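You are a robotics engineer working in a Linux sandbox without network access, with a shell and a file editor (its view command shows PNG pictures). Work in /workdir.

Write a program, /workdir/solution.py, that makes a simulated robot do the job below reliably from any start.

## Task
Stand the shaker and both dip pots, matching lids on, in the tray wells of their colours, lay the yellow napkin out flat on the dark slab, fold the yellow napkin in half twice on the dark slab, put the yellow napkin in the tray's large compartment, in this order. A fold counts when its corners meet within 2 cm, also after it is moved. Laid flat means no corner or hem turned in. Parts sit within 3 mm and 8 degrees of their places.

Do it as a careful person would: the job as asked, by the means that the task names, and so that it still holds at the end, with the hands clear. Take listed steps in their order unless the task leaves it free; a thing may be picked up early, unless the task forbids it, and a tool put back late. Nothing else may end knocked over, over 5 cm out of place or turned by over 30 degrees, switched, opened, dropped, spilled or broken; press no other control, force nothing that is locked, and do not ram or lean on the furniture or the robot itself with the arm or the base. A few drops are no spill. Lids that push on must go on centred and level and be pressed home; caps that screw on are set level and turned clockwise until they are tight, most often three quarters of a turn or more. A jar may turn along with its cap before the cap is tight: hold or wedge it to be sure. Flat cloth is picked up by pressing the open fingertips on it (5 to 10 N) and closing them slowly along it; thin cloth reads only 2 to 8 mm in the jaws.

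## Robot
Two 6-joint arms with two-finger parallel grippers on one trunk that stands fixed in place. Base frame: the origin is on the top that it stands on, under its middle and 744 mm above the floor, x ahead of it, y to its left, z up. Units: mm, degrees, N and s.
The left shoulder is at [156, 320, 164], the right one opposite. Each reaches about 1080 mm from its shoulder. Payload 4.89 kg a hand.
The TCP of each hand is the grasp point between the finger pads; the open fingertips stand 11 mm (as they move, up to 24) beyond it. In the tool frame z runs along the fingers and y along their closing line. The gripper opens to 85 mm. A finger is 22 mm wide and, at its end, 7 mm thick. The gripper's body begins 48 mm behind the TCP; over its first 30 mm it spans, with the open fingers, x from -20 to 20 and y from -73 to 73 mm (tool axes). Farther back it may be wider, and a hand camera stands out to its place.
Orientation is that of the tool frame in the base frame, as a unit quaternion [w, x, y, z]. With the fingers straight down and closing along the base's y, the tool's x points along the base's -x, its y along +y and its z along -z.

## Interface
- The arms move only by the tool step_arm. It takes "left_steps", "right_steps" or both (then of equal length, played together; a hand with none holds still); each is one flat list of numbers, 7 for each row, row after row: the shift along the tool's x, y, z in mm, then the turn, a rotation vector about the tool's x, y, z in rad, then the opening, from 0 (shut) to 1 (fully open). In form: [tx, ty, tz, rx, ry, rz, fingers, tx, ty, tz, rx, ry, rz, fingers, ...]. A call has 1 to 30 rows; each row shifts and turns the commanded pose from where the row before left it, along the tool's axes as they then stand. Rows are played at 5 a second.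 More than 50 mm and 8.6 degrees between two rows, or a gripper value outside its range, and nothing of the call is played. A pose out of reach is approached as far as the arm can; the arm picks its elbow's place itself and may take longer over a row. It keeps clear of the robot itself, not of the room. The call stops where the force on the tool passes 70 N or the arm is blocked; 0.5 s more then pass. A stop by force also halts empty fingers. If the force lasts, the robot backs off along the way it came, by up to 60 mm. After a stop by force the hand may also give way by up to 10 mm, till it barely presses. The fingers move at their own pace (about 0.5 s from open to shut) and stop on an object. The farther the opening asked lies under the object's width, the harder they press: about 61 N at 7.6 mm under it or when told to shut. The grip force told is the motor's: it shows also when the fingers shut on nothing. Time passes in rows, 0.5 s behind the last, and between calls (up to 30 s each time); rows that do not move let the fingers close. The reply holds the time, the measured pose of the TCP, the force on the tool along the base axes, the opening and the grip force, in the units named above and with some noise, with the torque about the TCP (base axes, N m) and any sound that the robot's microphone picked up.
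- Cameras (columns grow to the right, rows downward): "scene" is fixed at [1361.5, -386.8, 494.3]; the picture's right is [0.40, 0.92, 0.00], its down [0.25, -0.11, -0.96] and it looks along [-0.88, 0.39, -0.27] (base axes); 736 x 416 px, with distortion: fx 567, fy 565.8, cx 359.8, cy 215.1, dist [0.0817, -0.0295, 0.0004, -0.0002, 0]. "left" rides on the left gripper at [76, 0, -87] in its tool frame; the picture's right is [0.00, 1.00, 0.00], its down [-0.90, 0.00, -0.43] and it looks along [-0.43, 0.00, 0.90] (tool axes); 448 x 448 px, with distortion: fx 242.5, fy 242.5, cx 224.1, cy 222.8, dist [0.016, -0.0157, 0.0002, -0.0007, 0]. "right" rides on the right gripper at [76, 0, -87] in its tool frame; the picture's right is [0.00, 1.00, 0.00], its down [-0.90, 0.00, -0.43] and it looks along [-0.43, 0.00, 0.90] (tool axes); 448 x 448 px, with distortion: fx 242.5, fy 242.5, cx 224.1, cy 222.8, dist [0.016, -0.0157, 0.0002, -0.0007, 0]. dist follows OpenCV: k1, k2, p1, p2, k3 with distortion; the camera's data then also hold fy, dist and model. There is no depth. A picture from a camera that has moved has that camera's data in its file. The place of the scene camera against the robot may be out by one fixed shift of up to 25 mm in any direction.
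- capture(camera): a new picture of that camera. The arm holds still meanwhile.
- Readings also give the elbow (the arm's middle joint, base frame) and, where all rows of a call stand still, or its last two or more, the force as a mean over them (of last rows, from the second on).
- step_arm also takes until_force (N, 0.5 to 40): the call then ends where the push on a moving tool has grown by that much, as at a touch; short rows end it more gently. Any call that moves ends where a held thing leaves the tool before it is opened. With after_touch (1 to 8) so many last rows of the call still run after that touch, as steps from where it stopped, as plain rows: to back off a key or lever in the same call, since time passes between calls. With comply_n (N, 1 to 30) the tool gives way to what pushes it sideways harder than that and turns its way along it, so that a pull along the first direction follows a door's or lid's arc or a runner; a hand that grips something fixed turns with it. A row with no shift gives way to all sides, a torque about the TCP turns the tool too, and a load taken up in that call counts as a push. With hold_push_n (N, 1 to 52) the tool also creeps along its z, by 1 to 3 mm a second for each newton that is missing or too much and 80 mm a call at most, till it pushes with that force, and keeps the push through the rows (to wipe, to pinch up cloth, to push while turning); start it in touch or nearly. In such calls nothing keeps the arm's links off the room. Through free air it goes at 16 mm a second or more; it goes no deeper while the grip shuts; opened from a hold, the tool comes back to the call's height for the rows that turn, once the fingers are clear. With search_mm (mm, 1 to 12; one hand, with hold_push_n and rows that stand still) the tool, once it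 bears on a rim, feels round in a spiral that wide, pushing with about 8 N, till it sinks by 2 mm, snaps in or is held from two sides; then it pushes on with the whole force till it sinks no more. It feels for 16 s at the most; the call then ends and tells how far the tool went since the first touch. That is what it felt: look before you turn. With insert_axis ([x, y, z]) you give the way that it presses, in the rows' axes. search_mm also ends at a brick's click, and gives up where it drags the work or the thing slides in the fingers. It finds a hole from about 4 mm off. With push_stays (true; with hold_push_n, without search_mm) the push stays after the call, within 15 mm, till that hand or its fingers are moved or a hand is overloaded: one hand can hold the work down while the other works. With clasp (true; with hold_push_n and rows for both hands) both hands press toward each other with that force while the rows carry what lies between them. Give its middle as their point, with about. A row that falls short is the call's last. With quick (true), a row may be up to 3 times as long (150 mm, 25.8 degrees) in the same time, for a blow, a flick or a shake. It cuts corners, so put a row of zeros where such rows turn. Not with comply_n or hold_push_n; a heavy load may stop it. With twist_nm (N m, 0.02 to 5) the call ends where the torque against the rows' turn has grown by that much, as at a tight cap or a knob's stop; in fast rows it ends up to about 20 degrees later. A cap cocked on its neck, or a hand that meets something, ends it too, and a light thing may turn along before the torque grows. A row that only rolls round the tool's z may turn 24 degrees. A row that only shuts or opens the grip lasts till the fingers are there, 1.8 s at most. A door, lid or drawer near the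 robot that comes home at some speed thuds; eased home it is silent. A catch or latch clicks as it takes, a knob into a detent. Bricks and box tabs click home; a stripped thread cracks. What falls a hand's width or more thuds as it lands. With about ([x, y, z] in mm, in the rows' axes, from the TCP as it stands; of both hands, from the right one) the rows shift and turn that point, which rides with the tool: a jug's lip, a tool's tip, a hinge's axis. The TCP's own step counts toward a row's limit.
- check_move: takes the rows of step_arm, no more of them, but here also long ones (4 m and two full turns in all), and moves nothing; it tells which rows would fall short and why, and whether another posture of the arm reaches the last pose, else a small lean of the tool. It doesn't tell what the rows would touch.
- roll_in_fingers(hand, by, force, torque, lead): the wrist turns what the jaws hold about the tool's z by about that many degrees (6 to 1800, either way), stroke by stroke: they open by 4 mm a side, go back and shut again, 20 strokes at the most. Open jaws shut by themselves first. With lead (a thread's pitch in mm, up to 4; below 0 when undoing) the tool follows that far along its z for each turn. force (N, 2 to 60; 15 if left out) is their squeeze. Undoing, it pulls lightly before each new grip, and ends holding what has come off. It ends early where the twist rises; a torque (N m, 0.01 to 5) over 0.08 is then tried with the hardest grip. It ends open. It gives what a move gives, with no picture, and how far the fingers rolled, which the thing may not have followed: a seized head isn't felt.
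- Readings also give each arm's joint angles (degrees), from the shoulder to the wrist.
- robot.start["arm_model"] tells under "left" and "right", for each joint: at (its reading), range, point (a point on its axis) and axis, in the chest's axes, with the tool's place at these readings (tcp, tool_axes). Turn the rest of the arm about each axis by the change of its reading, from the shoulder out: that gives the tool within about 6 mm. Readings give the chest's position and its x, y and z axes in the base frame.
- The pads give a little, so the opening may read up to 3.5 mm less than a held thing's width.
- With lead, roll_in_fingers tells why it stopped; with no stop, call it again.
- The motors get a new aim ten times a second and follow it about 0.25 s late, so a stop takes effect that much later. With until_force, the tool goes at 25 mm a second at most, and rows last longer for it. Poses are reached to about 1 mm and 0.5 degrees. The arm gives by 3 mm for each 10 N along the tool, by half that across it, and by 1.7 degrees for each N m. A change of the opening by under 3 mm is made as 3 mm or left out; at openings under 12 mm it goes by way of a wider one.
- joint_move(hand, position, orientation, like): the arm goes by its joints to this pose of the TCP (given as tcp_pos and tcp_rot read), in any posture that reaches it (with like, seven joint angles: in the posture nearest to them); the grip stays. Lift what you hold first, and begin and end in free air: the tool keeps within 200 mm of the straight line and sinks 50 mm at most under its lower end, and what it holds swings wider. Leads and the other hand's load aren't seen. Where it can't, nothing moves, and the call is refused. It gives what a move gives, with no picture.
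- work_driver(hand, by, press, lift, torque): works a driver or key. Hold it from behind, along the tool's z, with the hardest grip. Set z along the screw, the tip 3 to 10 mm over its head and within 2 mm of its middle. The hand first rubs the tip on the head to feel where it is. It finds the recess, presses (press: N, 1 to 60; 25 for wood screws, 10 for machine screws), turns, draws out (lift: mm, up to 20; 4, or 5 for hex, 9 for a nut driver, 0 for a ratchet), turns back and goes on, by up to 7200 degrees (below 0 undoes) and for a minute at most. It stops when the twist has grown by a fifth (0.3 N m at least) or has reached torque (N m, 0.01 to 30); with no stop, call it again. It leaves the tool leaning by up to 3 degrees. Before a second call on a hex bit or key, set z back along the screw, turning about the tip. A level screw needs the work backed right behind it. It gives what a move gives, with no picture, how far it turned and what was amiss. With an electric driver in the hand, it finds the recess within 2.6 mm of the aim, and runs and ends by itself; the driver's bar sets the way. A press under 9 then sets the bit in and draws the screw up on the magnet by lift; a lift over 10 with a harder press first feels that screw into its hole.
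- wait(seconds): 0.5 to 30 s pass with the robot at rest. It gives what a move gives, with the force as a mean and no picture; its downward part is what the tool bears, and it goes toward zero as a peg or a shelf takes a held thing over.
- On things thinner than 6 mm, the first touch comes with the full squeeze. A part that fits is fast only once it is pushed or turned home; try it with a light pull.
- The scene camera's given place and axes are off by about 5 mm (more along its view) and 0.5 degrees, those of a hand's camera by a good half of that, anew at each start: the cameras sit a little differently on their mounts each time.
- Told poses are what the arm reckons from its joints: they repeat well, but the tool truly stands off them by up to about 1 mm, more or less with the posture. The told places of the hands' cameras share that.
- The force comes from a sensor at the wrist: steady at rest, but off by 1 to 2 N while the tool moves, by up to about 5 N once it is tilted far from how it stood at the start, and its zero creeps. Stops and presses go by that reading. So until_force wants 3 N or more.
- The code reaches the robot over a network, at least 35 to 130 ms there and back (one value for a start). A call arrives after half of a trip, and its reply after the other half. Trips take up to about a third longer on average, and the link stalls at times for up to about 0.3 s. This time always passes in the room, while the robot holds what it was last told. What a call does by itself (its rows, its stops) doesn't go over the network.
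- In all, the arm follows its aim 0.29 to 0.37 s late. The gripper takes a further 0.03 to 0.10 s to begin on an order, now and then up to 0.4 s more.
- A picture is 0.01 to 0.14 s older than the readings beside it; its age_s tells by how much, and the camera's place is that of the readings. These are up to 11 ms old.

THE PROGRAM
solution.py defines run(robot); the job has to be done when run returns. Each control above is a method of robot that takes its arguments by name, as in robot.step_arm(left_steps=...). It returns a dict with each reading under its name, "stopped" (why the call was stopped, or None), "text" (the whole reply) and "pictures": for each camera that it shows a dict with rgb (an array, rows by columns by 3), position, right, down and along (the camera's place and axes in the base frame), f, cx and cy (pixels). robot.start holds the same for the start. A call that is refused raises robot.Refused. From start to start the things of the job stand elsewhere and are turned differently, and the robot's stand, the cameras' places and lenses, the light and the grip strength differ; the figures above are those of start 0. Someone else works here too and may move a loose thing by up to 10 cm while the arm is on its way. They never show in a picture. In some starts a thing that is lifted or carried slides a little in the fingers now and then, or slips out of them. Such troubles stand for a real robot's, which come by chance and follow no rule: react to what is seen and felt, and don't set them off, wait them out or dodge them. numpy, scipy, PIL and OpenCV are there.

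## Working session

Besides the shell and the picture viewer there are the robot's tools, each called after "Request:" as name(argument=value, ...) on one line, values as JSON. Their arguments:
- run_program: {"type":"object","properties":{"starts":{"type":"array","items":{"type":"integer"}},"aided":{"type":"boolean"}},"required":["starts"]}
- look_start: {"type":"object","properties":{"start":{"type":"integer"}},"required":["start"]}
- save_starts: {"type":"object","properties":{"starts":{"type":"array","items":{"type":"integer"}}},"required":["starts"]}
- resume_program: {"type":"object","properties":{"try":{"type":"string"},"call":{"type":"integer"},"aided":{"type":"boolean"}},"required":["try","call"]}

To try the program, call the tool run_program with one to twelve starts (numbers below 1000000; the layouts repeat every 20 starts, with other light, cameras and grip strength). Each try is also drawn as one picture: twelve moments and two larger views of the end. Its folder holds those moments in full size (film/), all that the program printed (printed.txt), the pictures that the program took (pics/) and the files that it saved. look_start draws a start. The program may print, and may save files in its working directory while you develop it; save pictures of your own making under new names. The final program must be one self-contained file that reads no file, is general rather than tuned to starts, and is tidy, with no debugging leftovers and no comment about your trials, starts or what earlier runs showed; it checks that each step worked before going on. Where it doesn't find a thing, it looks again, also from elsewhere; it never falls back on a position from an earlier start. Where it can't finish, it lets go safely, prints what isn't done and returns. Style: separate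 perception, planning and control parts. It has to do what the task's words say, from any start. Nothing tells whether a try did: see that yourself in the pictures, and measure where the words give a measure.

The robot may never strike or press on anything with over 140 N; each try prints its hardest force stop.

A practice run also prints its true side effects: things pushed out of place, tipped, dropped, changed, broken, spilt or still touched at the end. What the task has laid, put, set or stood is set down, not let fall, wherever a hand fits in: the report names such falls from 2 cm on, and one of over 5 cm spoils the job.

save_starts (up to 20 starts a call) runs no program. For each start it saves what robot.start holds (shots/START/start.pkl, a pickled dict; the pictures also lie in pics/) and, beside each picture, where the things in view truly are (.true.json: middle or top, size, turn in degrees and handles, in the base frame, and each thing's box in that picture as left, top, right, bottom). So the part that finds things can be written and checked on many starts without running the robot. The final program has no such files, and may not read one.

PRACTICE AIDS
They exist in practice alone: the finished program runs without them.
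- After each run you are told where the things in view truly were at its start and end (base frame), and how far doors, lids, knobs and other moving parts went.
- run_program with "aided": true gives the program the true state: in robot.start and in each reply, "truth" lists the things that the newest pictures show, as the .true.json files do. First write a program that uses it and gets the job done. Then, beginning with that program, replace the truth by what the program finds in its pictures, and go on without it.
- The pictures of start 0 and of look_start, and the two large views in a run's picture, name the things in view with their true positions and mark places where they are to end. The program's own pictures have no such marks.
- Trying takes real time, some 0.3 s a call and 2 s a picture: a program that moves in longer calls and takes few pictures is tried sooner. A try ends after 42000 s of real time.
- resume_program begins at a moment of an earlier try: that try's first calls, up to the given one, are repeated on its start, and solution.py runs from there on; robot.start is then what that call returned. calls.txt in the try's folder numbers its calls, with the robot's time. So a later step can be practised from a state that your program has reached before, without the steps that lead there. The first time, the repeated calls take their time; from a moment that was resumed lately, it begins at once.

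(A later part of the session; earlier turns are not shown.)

View /tmp/m.png

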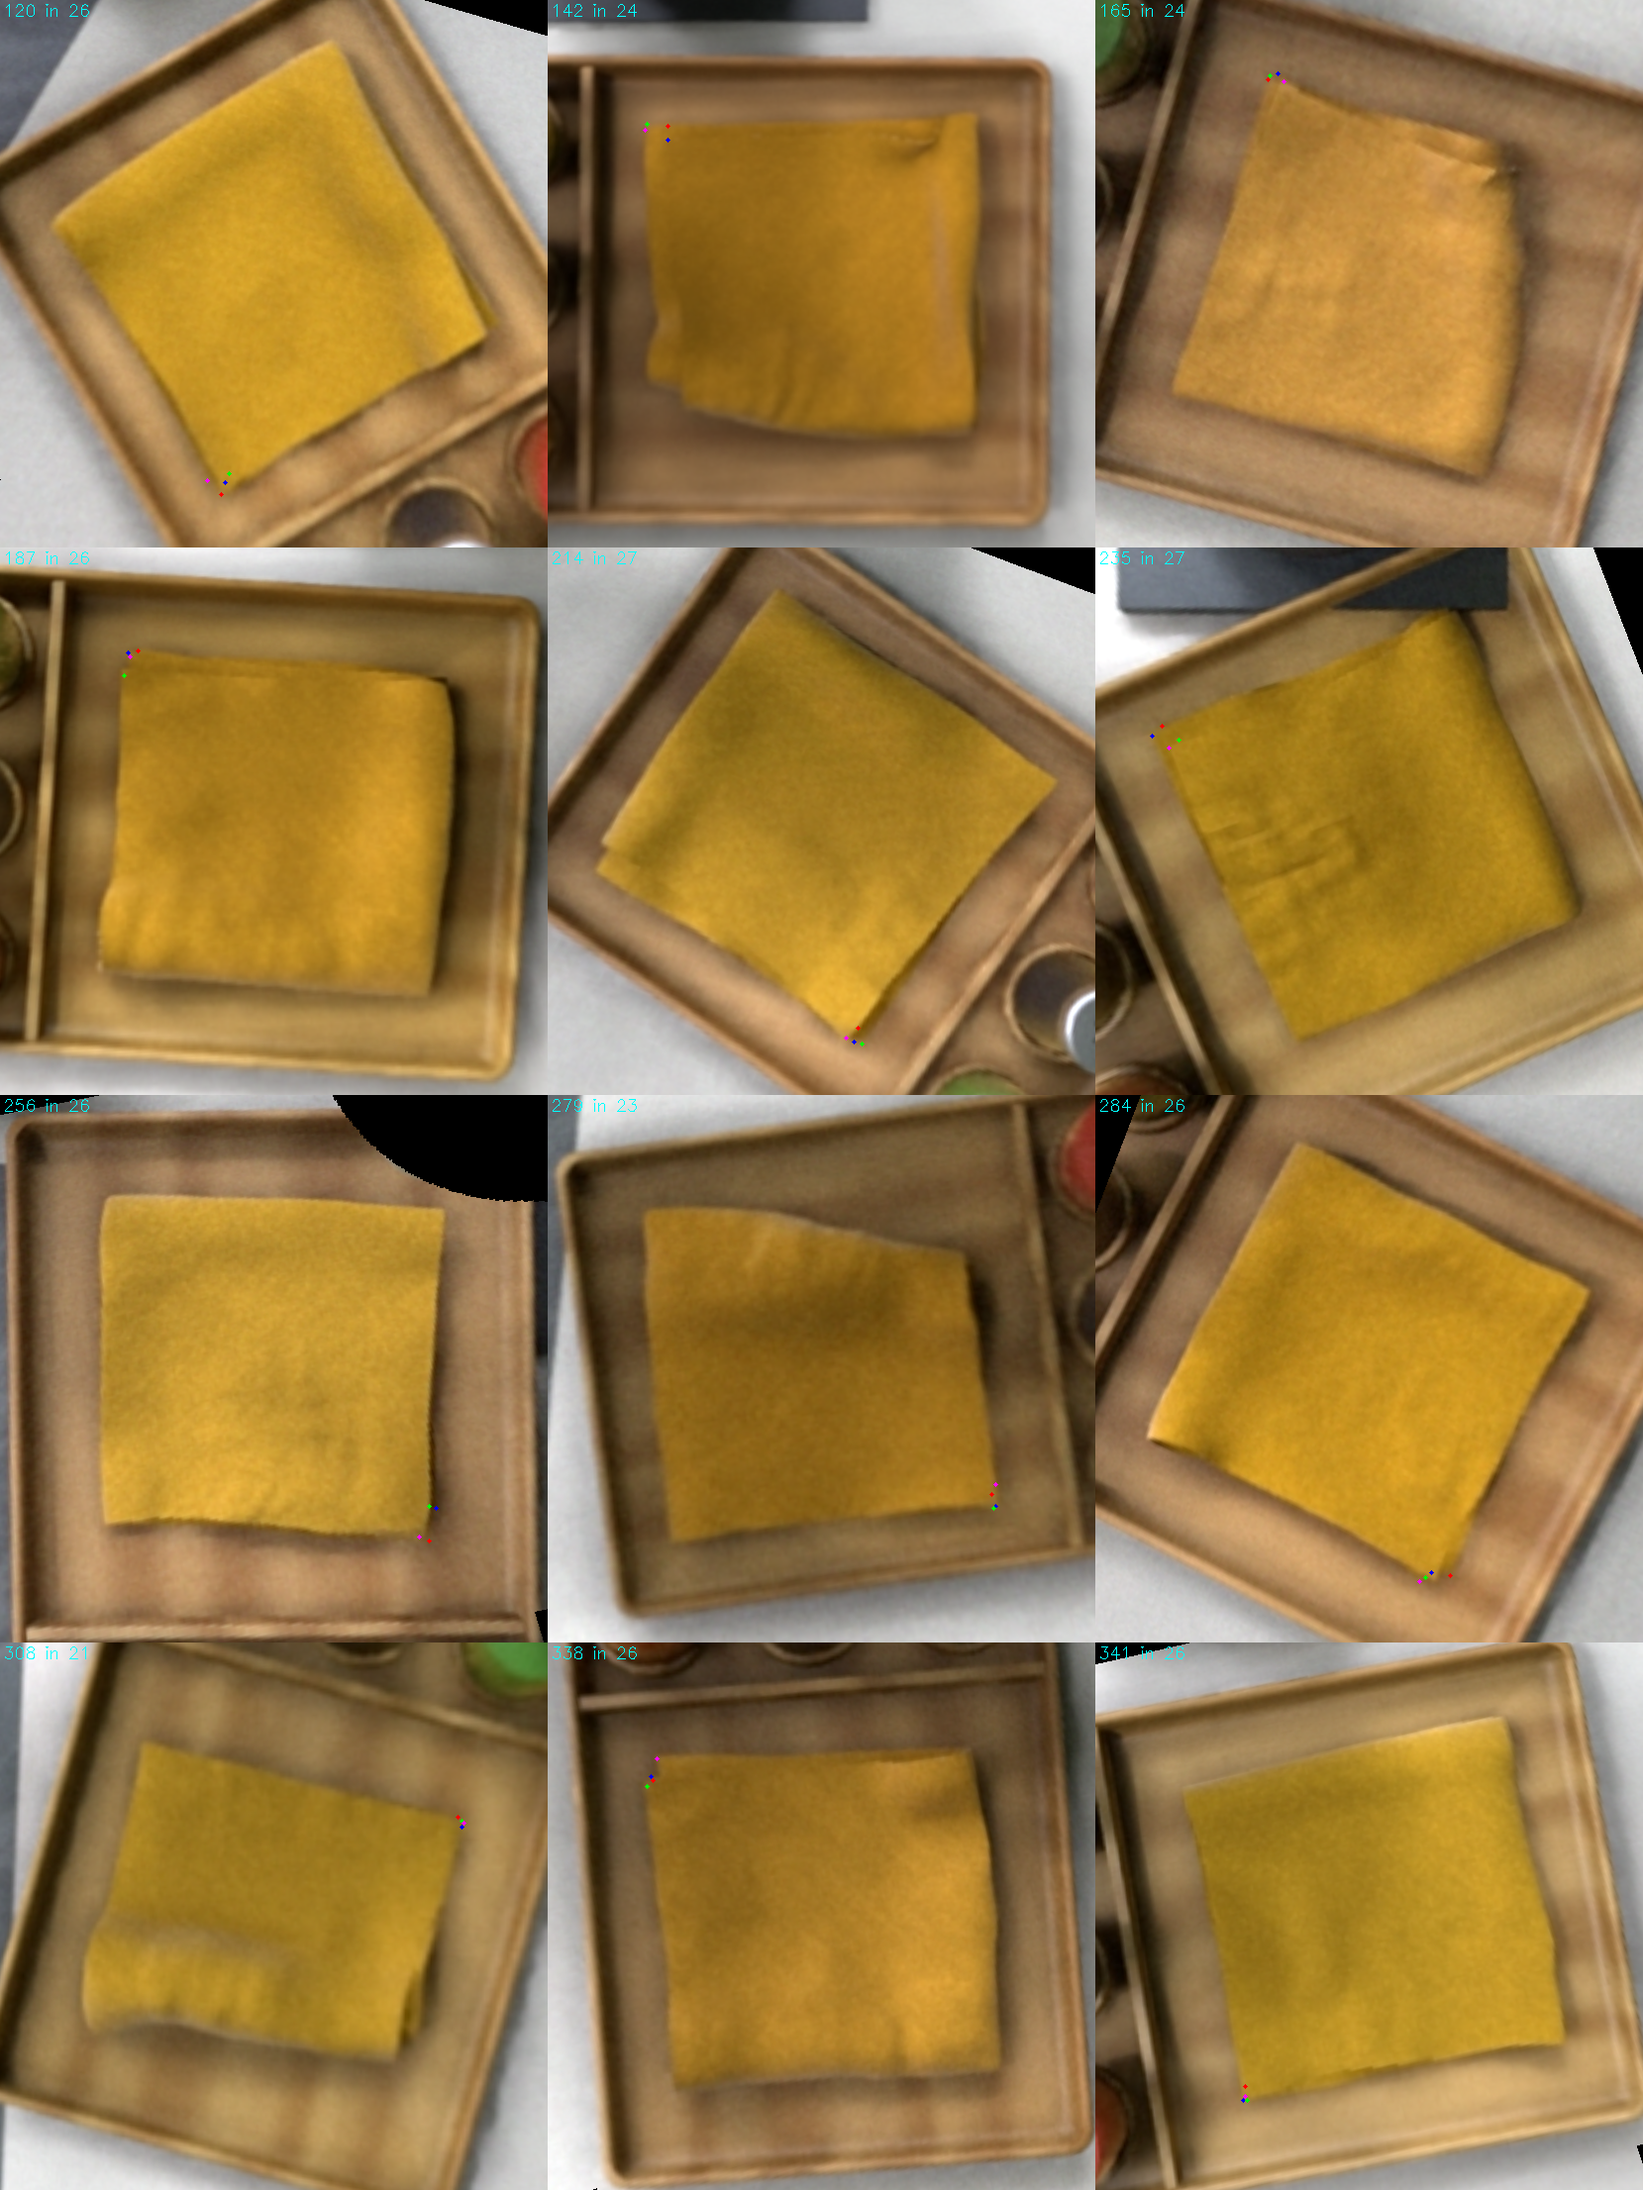

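```bash
cd /workdir; cat dev/an26.py; cat dev/an27.py; cat dev/ana.py; cat dev/w.py
```

```text
import sys,glob,json
exec(''.join(open(f).read() for f in sorted(glob.glob('/workdir/src/*.py'))))
for run in sys.argv[1:]:
  for d in sorted(glob.glob('/workdir/runs/%s_*'%run)):
    try: R=[json.loads(l) for l in open(d+'/rec.jsonl')]
    except FileNotFoundError: continue
    o=[]
    for a,b in zip(R,R[1:]):
        if b.get('kind') in('Stow','TightStow') and b.get('held') and not b['var'].get('crease'):
            Q=np.array(b['Q']); S=np.linalg.norm(Q-np.roll(Q,1,0),axis=1); F=turn(UP,b['slab'][1]); c=(np.array(b['Cr'])-b['Pr'][0])@F; tray=span(b['lay']['centre'],b['comp'][0])<20
            (h,hold),=b['holds'].items(); mx=lambda C:max(np.linalg.norm(np.subtract(p,q)) for p in C for q in C)
            o.append('%s%s %3d in%2d fl%2d..%2d w%.1f g%2d t%3d r%4d D%d>%d'%('sT'[int(tray)],'+-'[b['grasp']['lean']<0],S.min(),abs(c[:,1].mean()),np.hypot(c[:,0],c[:,2]).min(),np.hypot(c[:,0],c[:,2]).max(),*b['pinches'][-1][0][2:],hold[2]*np.sign(hold[1]*c[:,1].mean()*b['grasp']['lean']),wrap(b['lay']['yaw']-b['grasp']['yaw'])*np.sign(c[:,1].mean()),mx(b['Cr']),mx(b['C1'])))
    if o: print(d[-4:],' | '.join(o))
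"""stow: missing corners in the lay frame (L loose, W wide top, T1 tail under L, T2)"""
import sys,glob,json
exec(''.join(open(f).read() for f in sorted(glob.glob('/workdir/src/*.py'))))
for run in sys.argv[1:]:
  for d in sorted(glob.glob('/workdir/runs/%s_*'%run)):
    try: R=[json.loads(l) for l in open(d+'/rec.jsonl')]
    except FileNotFoundError: continue
    for b in R:
        if b.get('kind') in('Stow','TightStow') and b.get('held'):
            lay=b['lay']; F=turn(UP,lay['yaw'])[:2,:2]; e=(np.array(lay['end'])-lay['centre'])[:2]@F; S=[1,np.sign(e[1])]; O=(np.array(b['outline'])-lay['centre'][:2])@F*S
            c=(np.array(b['Cr'])-b['Pr'][0])@turn(UP,b['slab'][1]); (h,hold),=b['holds'].items()
            P=[O[(O@s).argmax()] for s in((1,1),(1,-1),(-1,1),(-1,-1))]
            print(d[-4:],b['kind'][0],'+-'[b['grasp']['lean']<0],b['leans'],'in%d'%abs(c[:,1].mean()),*['%s %d'%(n,(160-p@s)/1.41) for n,p,s in zip(('L','W','T1','T2'),P,((1,1),(1,-1),(-1,1),(-1,-1)))],'x %d..%d y %d..%d'%(O[:,0].min(),O[:,0].max(),O[:,1].min(),O[:,1].max()),'open',b['open'],'judged',b['judged'])
import json,glob,sys,numpy as np
def load(run):
    R=[]
    for f in sorted(glob.glob(f'/workdir/runs/{run}_*/rec.jsonl')):
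        for l in open(f): r=json.loads(l); r['s']=f.split('start')[1].split('/')[0]; r['dir']=f.rsplit('/',1)[0]; R.append(r)
    return R
def dists(C): C=np.array(C); return sorted(int(round(np.linalg.norm(C[i]-C[j]))) for i in range(4) for j in range(i))
if __name__=='__main__':
    R=load(sys.argv[1]); s=None
    for r in R:
        if r['s']!=s: s=r['s']; print('\n'+s,end=': ')
        print(r['tag']+('F' if r.get('full') else '')+('' if 'end' in r else '!')+('~' if min(r.get('W2',[1]))<.5 else '')+':%d'%(100*r['open'])+'*'*r['flat'],end=' ')
import json
MOCK='MOCK' in os.environ
def record(**k):
    with open('rec.jsonl','a') as f: f.write(json.dumps(k,default=lambda a:np.round(a,1).tolist())+'\n')
def corners(robot):
    if MOCK: return np.array(robot.truth['dark slab']['top'])+[[160,-160,0],[160,160,0],[-160,160,0],[-160,-160,0.]]
    return np.array(robot.truth['yellow napkin']['own_corners'],float)
class Stop(Exception): pass
class LabDraping(Draping):
    def run(s,d,done):
        s.move=d; s.rec.update(kind=type(d).__name__,grasp=d.grasp._asdict(),lay=d.lay._asdict(),leans=d.leans,holds=d.holds,pinches=[],W=[]); r=Draping.run(s,d,done); s.rec['held']=r; return r
    def state(s): a=s.arms; return [(h[0],a.opening[h],a.width(h),a.squeeze(h)) for h in s.move.holds]
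    def snap(s,name):
        a=s.arms
        for c in list(s.move.holds)[:1+(name=='r')]: a.picture(c); print('tag',a.robot.npic,'w%s%s'%(name,TAG(s.rec)))
        s.rec['C'+name]=corners(a.robot); s.rec['P'+name]=[a.pose(h).pos+23.7*a.pose(h).rot[:,2] for h in s.move.holds]; s.rec['F'+name]=[a.force(h) for h in s.move.holds]
    def pinch(s,g,hands,press): Draping.pinch(s,g,hands,press); s.rec['pinches'].append(s.state())
    def scoop(s,m): r=Draping.scoop(s,m); s.rec['pinches'].append(s.state()); s.snap('r'); return r
    def follow(s,st,step,**k): Draping.follow(s,st,step,**k); s.rec['W'].append(s.state())
    def carry(s,m):
        r=Draping.carry(s,m)
        if r and m.grasp.lean: s.snap('d')
        return r
    def slide(s,m): r=Draping.slide(s,m); s.snap('d'); return r
def TAG(rec): return 'sh' if rec.get('kind')=='Flatten' else 'st' if rec.get('kind')=='Trail' else 's' if rec.get('kind')=='Spread' else ('sl','sm','a','b')[rec['stage']] if rec.get('kind')=='Slide' else ('s','f1','f2','in')[rec['stage']]
class LabFolding(Folding):
    LOOKS=11
    def __init__(s,eyes,D=LabDraping):
        Folding.__init__(s,eyes); s.r=eyes.arms.robot; s.draping=D(eyes.arms); s.draping.rec={'stage':0}; s.var={}; s.n=0
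    def inspect(s):
        rec=s.draping.rec; tag=TAG(rec); was=s.stage
        if MOCK and s.n: s.eyes.see_napkin=lambda *a:s.fake(tag); s.eyes.check_tray=lambda:0
        nap=Folding.inspect(s); s.n+=1; note(s.r,tag,nap); t=s.r.truth['yellow napkin']
        record(**dict(rec,tag=tag,C1=corners(s.r),Q=nap.corners(),box=nap.box(s.site.slab.yaw),area=nap.area,open=t['lies_open'],top=t['top_z']-s.site.level,pic=s.r.npic,t=s.r.last['time'],var=s.var,side=s.side,slab=s.site.slab,brink=s.site.brink,comp=s.site.tray.compartment,creases=s.creases,outline=nap.outline[::2]),judged=s.stage)
        s.after(was,s.stage,nap); s.draping.rec={'stage':s.stage,'C0':corners(s.r)}; return nap
    def fake(s,tag):
        l,w={'s':(160,140),'sh':(160,160),'sl':(160,140),'sm':(160,160),'f1':(80,160),'a':(160,80),'st':(100,120)}.get(tag,(80,80)); P=np.array([[l,-w],[l,w],[-l,w],[-l,-w],[l,-w]])@turn(UP,s.site.slab.yaw)[:2,:2].T+s.place[:2]
        return Napkin(np.vstack([np.linspace(a,b,int(span(a,b)),endpoint=False) for a,b in zip(P,P[1:])]))
    def after(s,was,st,nap):
        if s.n>s.LOOKS: raise Stop
        if st==s.var.get('reset') and not hasattr(s,'did'): s.did=1; s.stage=0
def prepare(robot,rigid=False):
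    if MOCK:
        T=robot.truth; sl=T['dark slab']; S=np.array(sl['top'],float); site=Site(); site.level=S[2]; site.slab=Square(S,sl['yaw']+90,210); n=site.slab.axes()[:,1]; site.wall=(n,n@S+636); site.brink=233.
        tr=T['bamboo tasting tray']; sc=tr['size'][1]/322; A=turn(UP,tr['yaw']); site.tray=tray_from_wells(*[at_height(tr['centre'],S[2])+A@[k*74.5,114.4,0]*sc for k in(-1,1)],-90); site.bare=99.*~site.on_tray(site.grid()); return Eyes(Arms(robot,Planner(site)))
    eyes=start_eyes(robot)
    if rigid: print('left',Setting(eyes).run()); report_rigid(robot)
    else: eyes.THINGS=(); eyes.take_stock()
    return eyes
```

```bash
cd /workdir; cat src/52_draping.py; cat src/20_napkin.py
```

```text
class Draping:
    """Plays the moves of the cloth."""

    SLIDING_PRESSES, PRESSES = {1: 9.0, 2: 6.0}, (6.0, 8.0, 10.0)
    GENTLE_OPENING, LEAST_WIDTH, LEAST_SQUEEZE = 2.0, 1.0, 4.0

    def __init__(self, arms):
        self.arms = arms

    def run(self, move, done):
        """Plays a whole move, and calls `done` with it once the cloth lies. Returns whether the fingers got hold of it."""
        arms, reach = self.arms, move.stations(move.reaching())
        hover, *later = move.stations(move.stances())
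        arms.travel({hand: pose for hand, (pose, _) in hover.items()}, later)
        arms.move(*reach, step=25)
        held = (self.slide if isinstance(move, Slide) else self.carry)(move)
        if held:
            done(move)
            self.leave(move)
        else:
            self.follow(reach[::-1], 20)
        arms.grip({hand: FULL_OPENING for hand in move.holds})
        return held

    def carry(self, move):
        """Takes the cloth up, lets it come to rest and lays it on its place."""
        if not (self.scoop if move.grasp.lean else self.take)(move):
            return False
        way, laying = move.stations(move.carrying()), move.stations(move.laying())
        if isinstance(move, Drape):
            self.follow(way, 30)
            self.secure(move.holds)
            way = laying[:1] * 4
        self.follow(way + laying, move.PACE)
        return True

    def slide(self, move):
        arms, way, press = self.arms, move.stations(move.carrying()), self.SLIDING_PRESSES[len(move.holds)]
        arms.press(move.holds, press)
        rises = {hand: (arms.aim[hand].pos[2] - pose.pos[2]) * UP for hand, (pose, _) in way[0].items()}
        self.follow([{hand: shifted(station[hand][0], rises[hand]) for hand in rises} for station in way], move.PACE, hold_push_n=press)
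        return True

    def leave(self, move):
        """Lets go of the cloth, pats it down where it was held and lifts the hands."""
        if move.leaving():
            opened, aside = move.stations(move.leaving())
            self.arms.glide(opened, opened, opened)
            self.follow([aside], 10)
        if move.patting():
            self.follow(move.stations(move.patting()), 6, gradual=True)
        self.follow(move.stations(move.rising()), 25, gradual=True)

    def scoop(self, move):
        """Closes the fingers round the cloth that sticks out over the table's edge. Returns whether all hold."""
        risen, closing = move.stations(move.taking())
        try:
            self.follow([risen], 5, until_force=10)
        except Trouble:
            self.arms.planner.site.brink += 3  # a finger has met the table from below
            return False
        self.follow([closing], 5, gradual=True)
        self.arms.grip({hand: 0 for hand in move.holds})
        return not self.empty(move)

    def empty(self, move):
        return [hand for hand in move.holds if self.arms.width(hand) < self.LEAST_WIDTH]

    def take(self, drape):
        """Pinches the cloth and raises it a little; a hand that comes up empty tries again. Returns whether all hold."""
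        arms, empty = self.arms, list(drape.holds)
        *_, ready, low, raised = drape.stations(drape.reaching() + drape.taking())
        for press in self.PRESSES:
            self.pinch(drape.grasp, empty, press)
            if not isinstance(drape, Trail):
                arms.grip({hand: 0 for hand in empty})
            self.follow([raised], 12)
            self.secure(drape.holds)
            empty = self.empty(drape)
            if not empty:
                return True
            arms.grip({hand: drape.grasp.opening for hand in empty})
            arms.glide({**low, **{hand: ready[hand] for hand in empty}}, step=10)
        arms.grip({hand: drape.grasp.opening for hand in drape.holds})
        return False

    def pinch(self, grasp, hands, press):
        """Presses the open fingertips on the cloth and closes them slowly along it, no harder than it takes."""
        arms = self.arms
        arms.press(hands, press)
        self.close(grasp, hands, self.GENTLE_OPENING)
        arms.glide({hand: shifted(arms.aim[hand], (2 + arms.GIVE * press) * UP) for hand in hands})
        self.secure(hands)

    def close(self, grasp, hands, goal):
        """Closes the fingers step by step, with their tips on one level."""
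        arms, start = self.arms, self.arms.opening[hands[0]]

        def closing(aim, opening):
            slide = at_height(grasp.ahead * (opening - start) / grasp.opening * heading(grasp.yaw), 0.7 * (opening < 9))
            return shifted(aim, slide - (tip_reach(opening) - tip_reach(start)) * aim.rot[:, 2]), opening

        openings = np.linspace(start, goal, int((start - goal) / 7) + 2)[1:]
        self.check(arms.play({hand: [closing(arms.aim[hand], opening) for opening in openings] for hand in hands}))

    def secure(self, hands):
        """Shuts those hands fully that don't feel the cloth."""
        loose = {hand: 0 for hand in hands if self.arms.squeeze(hand) < self.LEAST_SQUEEZE}
        if loose:
            self.arms.grip(loose)

    def follow(self, stations, step, **how):
        """Goes through stations, and goes on if a hand falters or the cloth leaves it; any other stop is trouble."""
        for tries_left in (4, 3, 2, 1, 0):
            stopped = self.arms.glide(*stations, step=step, **how)
            if not (stopped == Arms.FELL_SHORT and tries_left or self.check(stopped)):
                return
            distances = [sum(np.linalg.norm(pose_of(to).pos - self.arms.aim[hand].pos) for hand, to in station.items())
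                         for station in stations]
            stations = stations[-max(np.argmin(distances[::-1]), 1):]

    @staticmethod
    def check(stopped):
        """Returns whether a call ended because cloth left a hand; any other stop is trouble."""
        if stopped and "left the tool" not in stopped:
            raise Trouble("a move with the napkin " + stopped)
        return bool(stopped)


# ======================================================================================
# Perception: the napkin
# ======================================================================================

# A straight stretch of the outline, with the cloth on its left; `square` tells at which ends it makes a right angle.
Edge = namedtuple("Edge", "start end square")


def fit_line(points):
    """A place on the line through points, and its direction from the first of them toward the last."""
    direction, place = cv2.fitLine(points.astype(np.float32), cv2.DIST_L1, 0, 0.01, 0.01).reshape(2, 2).astype(float)
    return place, direction * np.copysign(1, direction @ (points[-1] - points[0]))


def find_napkin(views, grid, on_wood):
    """The napkin on a grid of 1 mm, if the views show all of it. `on_wood` marks where the ground is yellowish too."""
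    colours = np.array([cv2.GaussianBlur(view.colours(grid), (5, 5), 1.0) for view in views])
    seen = np.isfinite(colours).all(-1)
    colours = np.take_along_axis(np.nan_to_num(colours), seen.argmax(0)[None, ..., None], axis=0)[0]
    red, green, blue = np.moveaxis(tone(colours), -1, 0)
    gold = (green - blue) * (red - green > -0.04) * (red - green < 0.8 * (green - blue))
    full = np.sort(gold, axis=None)[-9000]
    cloth = np.uint8(gold > full * np.where(on_wood, 0.76, 0.5))
    cloth = cv2.morphologyEx(cv2.morphologyEx(cloth, cv2.MORPH_OPEN, disc(3)), cv2.MORPH_CLOSE, disc(5))
    outlines = cv2.findContours(cloth, cv2.RETR_EXTERNAL, cv2.CHAIN_APPROX_NONE)[0]
    if full < 0.55 or not outlines:
        return None
    cells = tuple(max(outlines, key=cv2.contourArea)[:, 0, ::-1].T)
    napkin = Napkin(grid[cells][:, :2])
    return napkin if napkin.area > 8000 and ndimage.binary_erosion(seen.any(0), iterations=3)[cells].all() else None


class Napkin:
    """The napkin as its outline, which runs counterclockwise, shows it from above."""

    def __init__(self, outline):
        self.outline = outline
        self.contour = outline.astype(np.float32)
        moments = cv2.moments(self.contour[:, None])
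        self.area = moments["m00"]
        self.centre = np.array([moments["m10"], moments["m01"]]) / self.area

    def depth(self, place):
        """How far a place lies inside the outline."""
        return cv2.pointPolygonTest(self.contour, (float(place[0]), float(place[1])), True)

    def chord(self, place, direction):
        """How far the cloth reaches back (below 0) and ahead from a place along a direction."""
        offsets = self.outline - place
        sides = offsets @ left_of(direction) > 0
        crossings = offsets[sides != np.roll(sides, 1)] @ direction
        if self.depth(place) < 1:
            return np.zeros(2)
        return np.array([crossings[crossings < 0].max(), crossings[crossings > 0].min()])

    def edges(self, band):
        """The straight stretches of the outline, cut to where a band of this depth along them is all cloth."""
        bends = cv2.approxPolyDP(self.contour, 8, True)[:, 0]
        marks = sorted(np.linalg.norm(self.outline - bend, axis=1).argmin() for bend in bends)
        for begin, end in zip(marks, marks[1:] + [marks[0] + len(self.outline)]):
            points = self.outline.take(range(begin + 8, end - 8), axis=0, mode="wrap")
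            if len(points) > 50:
                place, along = fit_line(points)
                rim, shallow, middle, deep = (self.chord(place + depth * left_of(along), along) for depth in (6, 25, band, 85))
                back, ahead = max(rim[0], shallow[0], middle[0]), min(rim[1], shallow[1], middle[1])
                square = (abs(deep - shallow) < 14) & (abs(middle - shallow) < 12) & (abs(rim - shallow) < 25)
                yield Edge(place + back * along, place + ahead * along, square)

    def hems(self, yaw, side):
        """The boxes of the whole cloth behind each hem that lies open from corner to corner and faces about a heading."""
        for start, end, _ in self.edges(25):
            facing = bearing(end - start) - 90
            if self.area > 0.55 * side ** 2 and 0.8 * side < span(start, end) < 1.08 * side and abs(wrap(facing - yaw)) < 50:
                yield (start + end) / 2 - side / 2 * heading(facing), facing, side, span(start, end)

    def corners(self):
        """The corners of the four-sided figure that the outline follows best."""
        corners = cv2.boxPoints(cv2.minAreaRect(self.contour)).astype(float)
        for reach in (40, 14, 7):
            lines = []
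            for start, end in zip(corners, np.roll(corners, -1, axis=0)):
                along, offsets = unit(end - start), self.outline - (start + end) / 2
                near = (abs(offsets @ along) < 0.4 * span(start, end)) & (abs(offsets @ left_of(along)) < reach)
                place, along = fit_line(self.outline[near]) if near.sum() > 30 else (start, along)
                lines.append([*left_of(along), -left_of(along) @ place])
            crossings = np.cross(np.roll(lines, 1, axis=0), lines)
            corners = crossings[:, :2] / crossings[:, 2:]
        return corners

    def box(self, yaw):
        """The smallest rectangle round the outline: its middle, its axis nearest to a heading, its length that way, its width."""
        centre, sides, angle = cv2.minAreaRect(self.contour)
        axis = yaw + wrap(angle - yaw, 90)
        return (np.array(centre), axis, *(sides if abs(wrap(axis - angle, 180)) < 45 else sides[::-1]))

    def ends(self, yaw):
        """The box's axis nearest to a heading, and the tips in that axis's frame: those behind and ahead, right and left."""
        axis, tips = self.box(yaw)[1], []
        for signs in itertools.product((-1, 1), repeat=2):
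            points = self.outline @ turn(UP, axis)[:2, :2] * signs
            near = np.linalg.norm(points - points[points.sum(1).argmax()], axis=1) < 12
            tips.append(signs * points[near].max(0))
        return axis, np.reshape(tips, (2, 2, 2))

    def is_flat(self, slack=1.0):
        """Whether it shows as a full square, with no corner or hem turned in. `slack` widens the limits."""
        corners = self.corners()
        chords = np.array([[np.ptp(self.chord((start + end) / 2, unit(end - start)))
                            for start, end in np.linspace(*corners[sides, :], 11)[1::2]]
                           for sides in ([[0, 3], [1, 2]], [[0, 1], [3, 2]])])
        flaws = (np.ptp(chords, axis=1).max() / 15, np.ptp(chords.mean(1)) / 10, -min(map(self.depth, corners)) / 11.5,
                 abs(span(*corners[::2]) - span(*corners[1::2])) / 25,
                 (1.007 - self.area / cv2.contourArea(corners.astype(np.float32))) / 0.01)
        return max(flaws) < slack

    def tips(self, way, inset):
        """Places so far behind the outline's tips, with the headings of these, from the tip that lies some way on."""
        for off in (0, 90, -90, 180):
            offsets = self.outline - self.centre
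            tip = self.outline[(offsets @ heading(way + off) + np.linalg.norm(offsets, axis=1)).argmax()]
            near = self.outline[np.linalg.norm(self.outline - tip, axis=1) < 1.3 * inset]
            outward = unit(tip - near.mean(0))
            if self.depth(tip - inset * outward) > 10:
                yield tip - inset * outward, bearing(outward)
```

```bash
cd /workdir; python3 dev/an27.py 041 042 043; diff dev/old/src17/45_drape.py src/45_drape.py | head -80
```

```text
2706 S + [0, 35] in52 L 13 W 12 T1 -3 T2 0 x -92..74 y -84..77 open 0.26 judged 4
2710 S + [0, 35] in37 L 8 W 50 T1 -11 T2 2 x -101..75 y -61..91 open 0.24 judged 0
2713 S + [0, 20] in35 L 0 W 7 T1 0 T2 4 x -84..83 y -75..88 open 0.26 judged 4
2715 S + [0, 0] in48 L -1 W 2 T1 0 T2 12 x -77..88 y -83..90 open 0.26 judged 4
2718 S + [20, 20] in49 L 6 W 12 T1 -4 T2 5 x -88..77 y -77..87 open 0.25 judged 4
2724 S + [0, 35] in44 L 0 W 10 T1 1 T2 7 x -84..82 y -71..89 open 0.26 judged 4
2729 S + [20, 20] in51 L -8 W 14 T1 -7 T2 19 x -79..87 y -69..95 open 0.26 judged 4
2731 S + [20, 20] in38 L -2 W 6 T1 11 T2 5 x -82..85 y -75..87 open 0.26 judged 4
2734 S + [0, 35] in52 L 7 W 42 T1 -5 T2 12 x -97..76 y -52..85 open 0.22 judged 0
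2737 S + [20, 20] in42 L 4 W 17 T1 -4 T2 10 x -83..85 y -72..88 open 0.25 judged 4
2881 S - [20, 20] in34 L 7 W 70 T1 6 T2 17 x -83..76 y -77..83 open 0.21 judged 0
2903 S + [0, 20] in43 L 11 W 11 T1 53 T2 -4 x -86..77 y -88..79 open 0.21 judged 0
2924 S + [0, 35] in43 L 2 W 5 T1 9 T2 3 x -84..79 y -82..84 open 0.26 judged 4
2946 S + [0, 35] in41 L 15 W 32 T1 -11 T2 4 x -110..66 y -69..91 open 0.25 judged 3
2968 S + [0, 35] in35 L 7 W 9 T1 -9 T2 0 x -96..82 y -78..88 open 0.27 judged 4
2989 S + [20, 20] in49 L 0 W 7 T1 0 T2 7 x -82..85 y -81..83 open 0.26 judged 4
3010 S + [0, 35] in33 L 5 W 8 T1 -1 T2 -1 x -89..80 y -82..81 open 0.26 judged 4
3031 S + [20, 20] in41 L 15 W 14 T1 -5 T2 -10 x -97..69 y -86..78 open 0.26 judged 4
3052 S + [20, 20] in54 L 4 W 9 T1 -3 T2 5 x -88..82 y -80..83 open 0.26 judged 4
3073 S + [0, 20] in56 L -1 W 3 T1 4 T2 5 x -81..93 y -81..87 open 0.27 judged 4
3097 T + [20, 20] in58 L 14 W 9 T1 0 T2 6 x -94..81 y -90..79 open 0.26 judged 4
3120 S + [0, 20] in57 L 2 W 4 T1 7 T2 3 x -78..82 y -82..84 open 0.26 judged 4
3142 S + [20, 20] in50 L 2 W 28 T1 0 T2 12 x -83..81 y -69..85 open 0.24 judged 4
3165 S + [0, 0] in62 L 2 W 28 T1 1 T2 7 x -79..82 y -77..83 open 0.24 judged 0
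3187 S + [20, 20] in59 L 0 W 3 T1 6 T2 15 x -83..87 y -72..83 open 0.26 judged 4
3214 S + [0, 20] in64 L 5 W 7 T1 -5 T2 1 x -87..79 y -82..84 open 0.27 judged 4
3235 S - [0, 0] in60 L -4 W -2 T1 10 T2 10 x -76..92 y -82..78 open 0.27 judged 4
3256 S + [0, 20] in65 L 4 W 0 T1 7 T2 2 x -82..84 y -83..81 open 0.26 judged 4
3279 S + [0, 20] in56 L 6 W 32 T1 1 T2 2 x -84..79 y -82..82 open 0.23 judged 0
3284 S + [0, 20] in56 L 5 W 7 T1 0 T2 5 x -83..79 y -79..82 open 0.26 judged 4
3308 S + [0, 20] in57 L 9 W 29 T1 9 T2 19 x -82..83 y -62..74 open 0.21 judged 0
3338 S + [0, 20] in54 L 0 W 4 T1 8 T2 7 x -82..85 y -75..84 open 0.26 judged 4
3341 S + [20, 20] in59 L 7 W 7 T1 1 T2 3 x -86..77 y -80..78 open 0.26 judged 4
25c25
<         """The sheet between a napkin's tips, of which the loose ones count most.
---
>         """The sheet between a napkin's tips, square to the line that halves its right and its left side.
27c27
<         The near side may droop, so the length goes mainly by the cloth's known `side`.
---
>         The near tips may droop, so their places go partly by the cloth's known `side`.
29,32c29,36
<         (yaw, (far, near)), weights = napkin.ends(yaw), 0.5 + 0.4 * np.array([crease, -crease])
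<         length = 0.75 * side / max(folds, 1) + 0.25 * (near - far)[:, 0].mean()
<         centre = (far[:, 0] @ weights + length / 2) * heading(yaw) + near[:, 1].mean() * heading(yaw + 90)
<         return cls(centre, yaw, length, np.ptp(near[:, 1]), folds, crease, (far - near)[:, 1] @ weights)
---
>         axis, (far, near) = napkin.ends(yaw)
>         near[:, 0] += 0.55 * (side / max(folds, 1) - (near - far)[:, 0])
>         right, left = (far + near) / 2
>         yaw = axis + bearing(left - right) - 90
>         far, near = np.array([far, near]) @ turn(UP, yaw - axis)[:2, :2]
>         centre = (far + near)[:, 0].mean() / 2 * heading(yaw) + near[:, 1].mean() * heading(yaw + 90)
>         skew = (far - near)[:, 1] @ (0.5 + 0.4 * np.array([crease, -crease]))
>         return cls(centre, yaw, (near - far)[:, 0].mean(), np.ptp(near[:, 1]), folds, crease, skew)
37c41
<         return (24.0, 27.0, 28.0)[self.folds]
---
>         return 28.0 if self.folds else 24.0
49c53,58
<     PACE = 12
---
>     PACE, SLACK = 12, 1.5  # the step of a row while it is laid, and how far each hand has come in by then
> 
>     @property
>     def low(self):
>         """The height at which the fingers let go."""
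>         return 8
57c66
<         return [*self.lay.end + at_height(ahead * heading(yaw), up), yaw, max(self.grasp.half - 1.5, 0), lean, opening]
---
>         return [*self.lay.end + at_height(ahead * heading(yaw), up), yaw, max(self.grasp.half - self.SLACK, 0), lean, opening]
79c88
<         return [self.over_end(0, 8, self.RELEASE, lean), self.over_end(ahead, 8 + up, self.RELEASE, lean)]
---
>         return [self.over_end(0, self.low, self.RELEASE, lean), self.over_end(ahead, self.low + up, self.RELEASE, lean)]
137c146
<                 self.over_end(0, 8, lean=late)]
---
>                 self.over_end(0, self.low, lean=late)]
163,164c172,173
<     LIFT, CRUISE, BRUSH, DIP, DRAG = 230, 100, 110, 28, 14
<     LEANS, AWAY = ((0, 35), (0, 20), (20, 20), (0, 0)), (30, 22)
---
>     LIFT, CRUISE, BRUSH, DIP, DRAG = 230, 100, 80, 24, 12
>     LEANS, AWAY = ((0, 20), (20, 20), (0, 0), (0, 35)), (30, 22)
165a175
>     low = 12
180c190
<     LEANS, AWAY = ((0, 40), (0, 25), (0, 10), (-10, 0), (-20, -10)), (36, 8)
---
>     LEANS, AWAY, SLACK = ((0, 40), (0, 25), (0, 10), (-10, 0), (-20, -10), (-30, -25)), (36, 8), 0
182a193,197
>     @property
>     def low(self):
>         """Steep fingers stay higher, or they would drag the layers under them along as they leave."""
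>         return 13 - 0.12 * abs(self.leans[1])
> 
185c200
<         return super().over_end(ahead + 0.13 * self.leans[1], up, opening, lean)
---
>         return super().over_end(ahead + 0.1 * self.leans[1] - 1, up, opening, lean)
190c205
<         start, end = np.array([self.over_grasp(0, 8), self.over_end(0, 8)])
---
>         start, end = np.array([self.over_grasp(0, 8), self.over_end(0, self.low)])
197c212
<         return [self.over_end(0, 8, lean=self.leans[1])]
---
>         return [self.over_end(0, self.low, lean=self.leans[1])]
237c252
<     HEM_INSET, FOLD_INSETS, TIP_INSET, CORNER_INSET = 22.0, (20.0, 14.0), 60.0, 46.0
---
```

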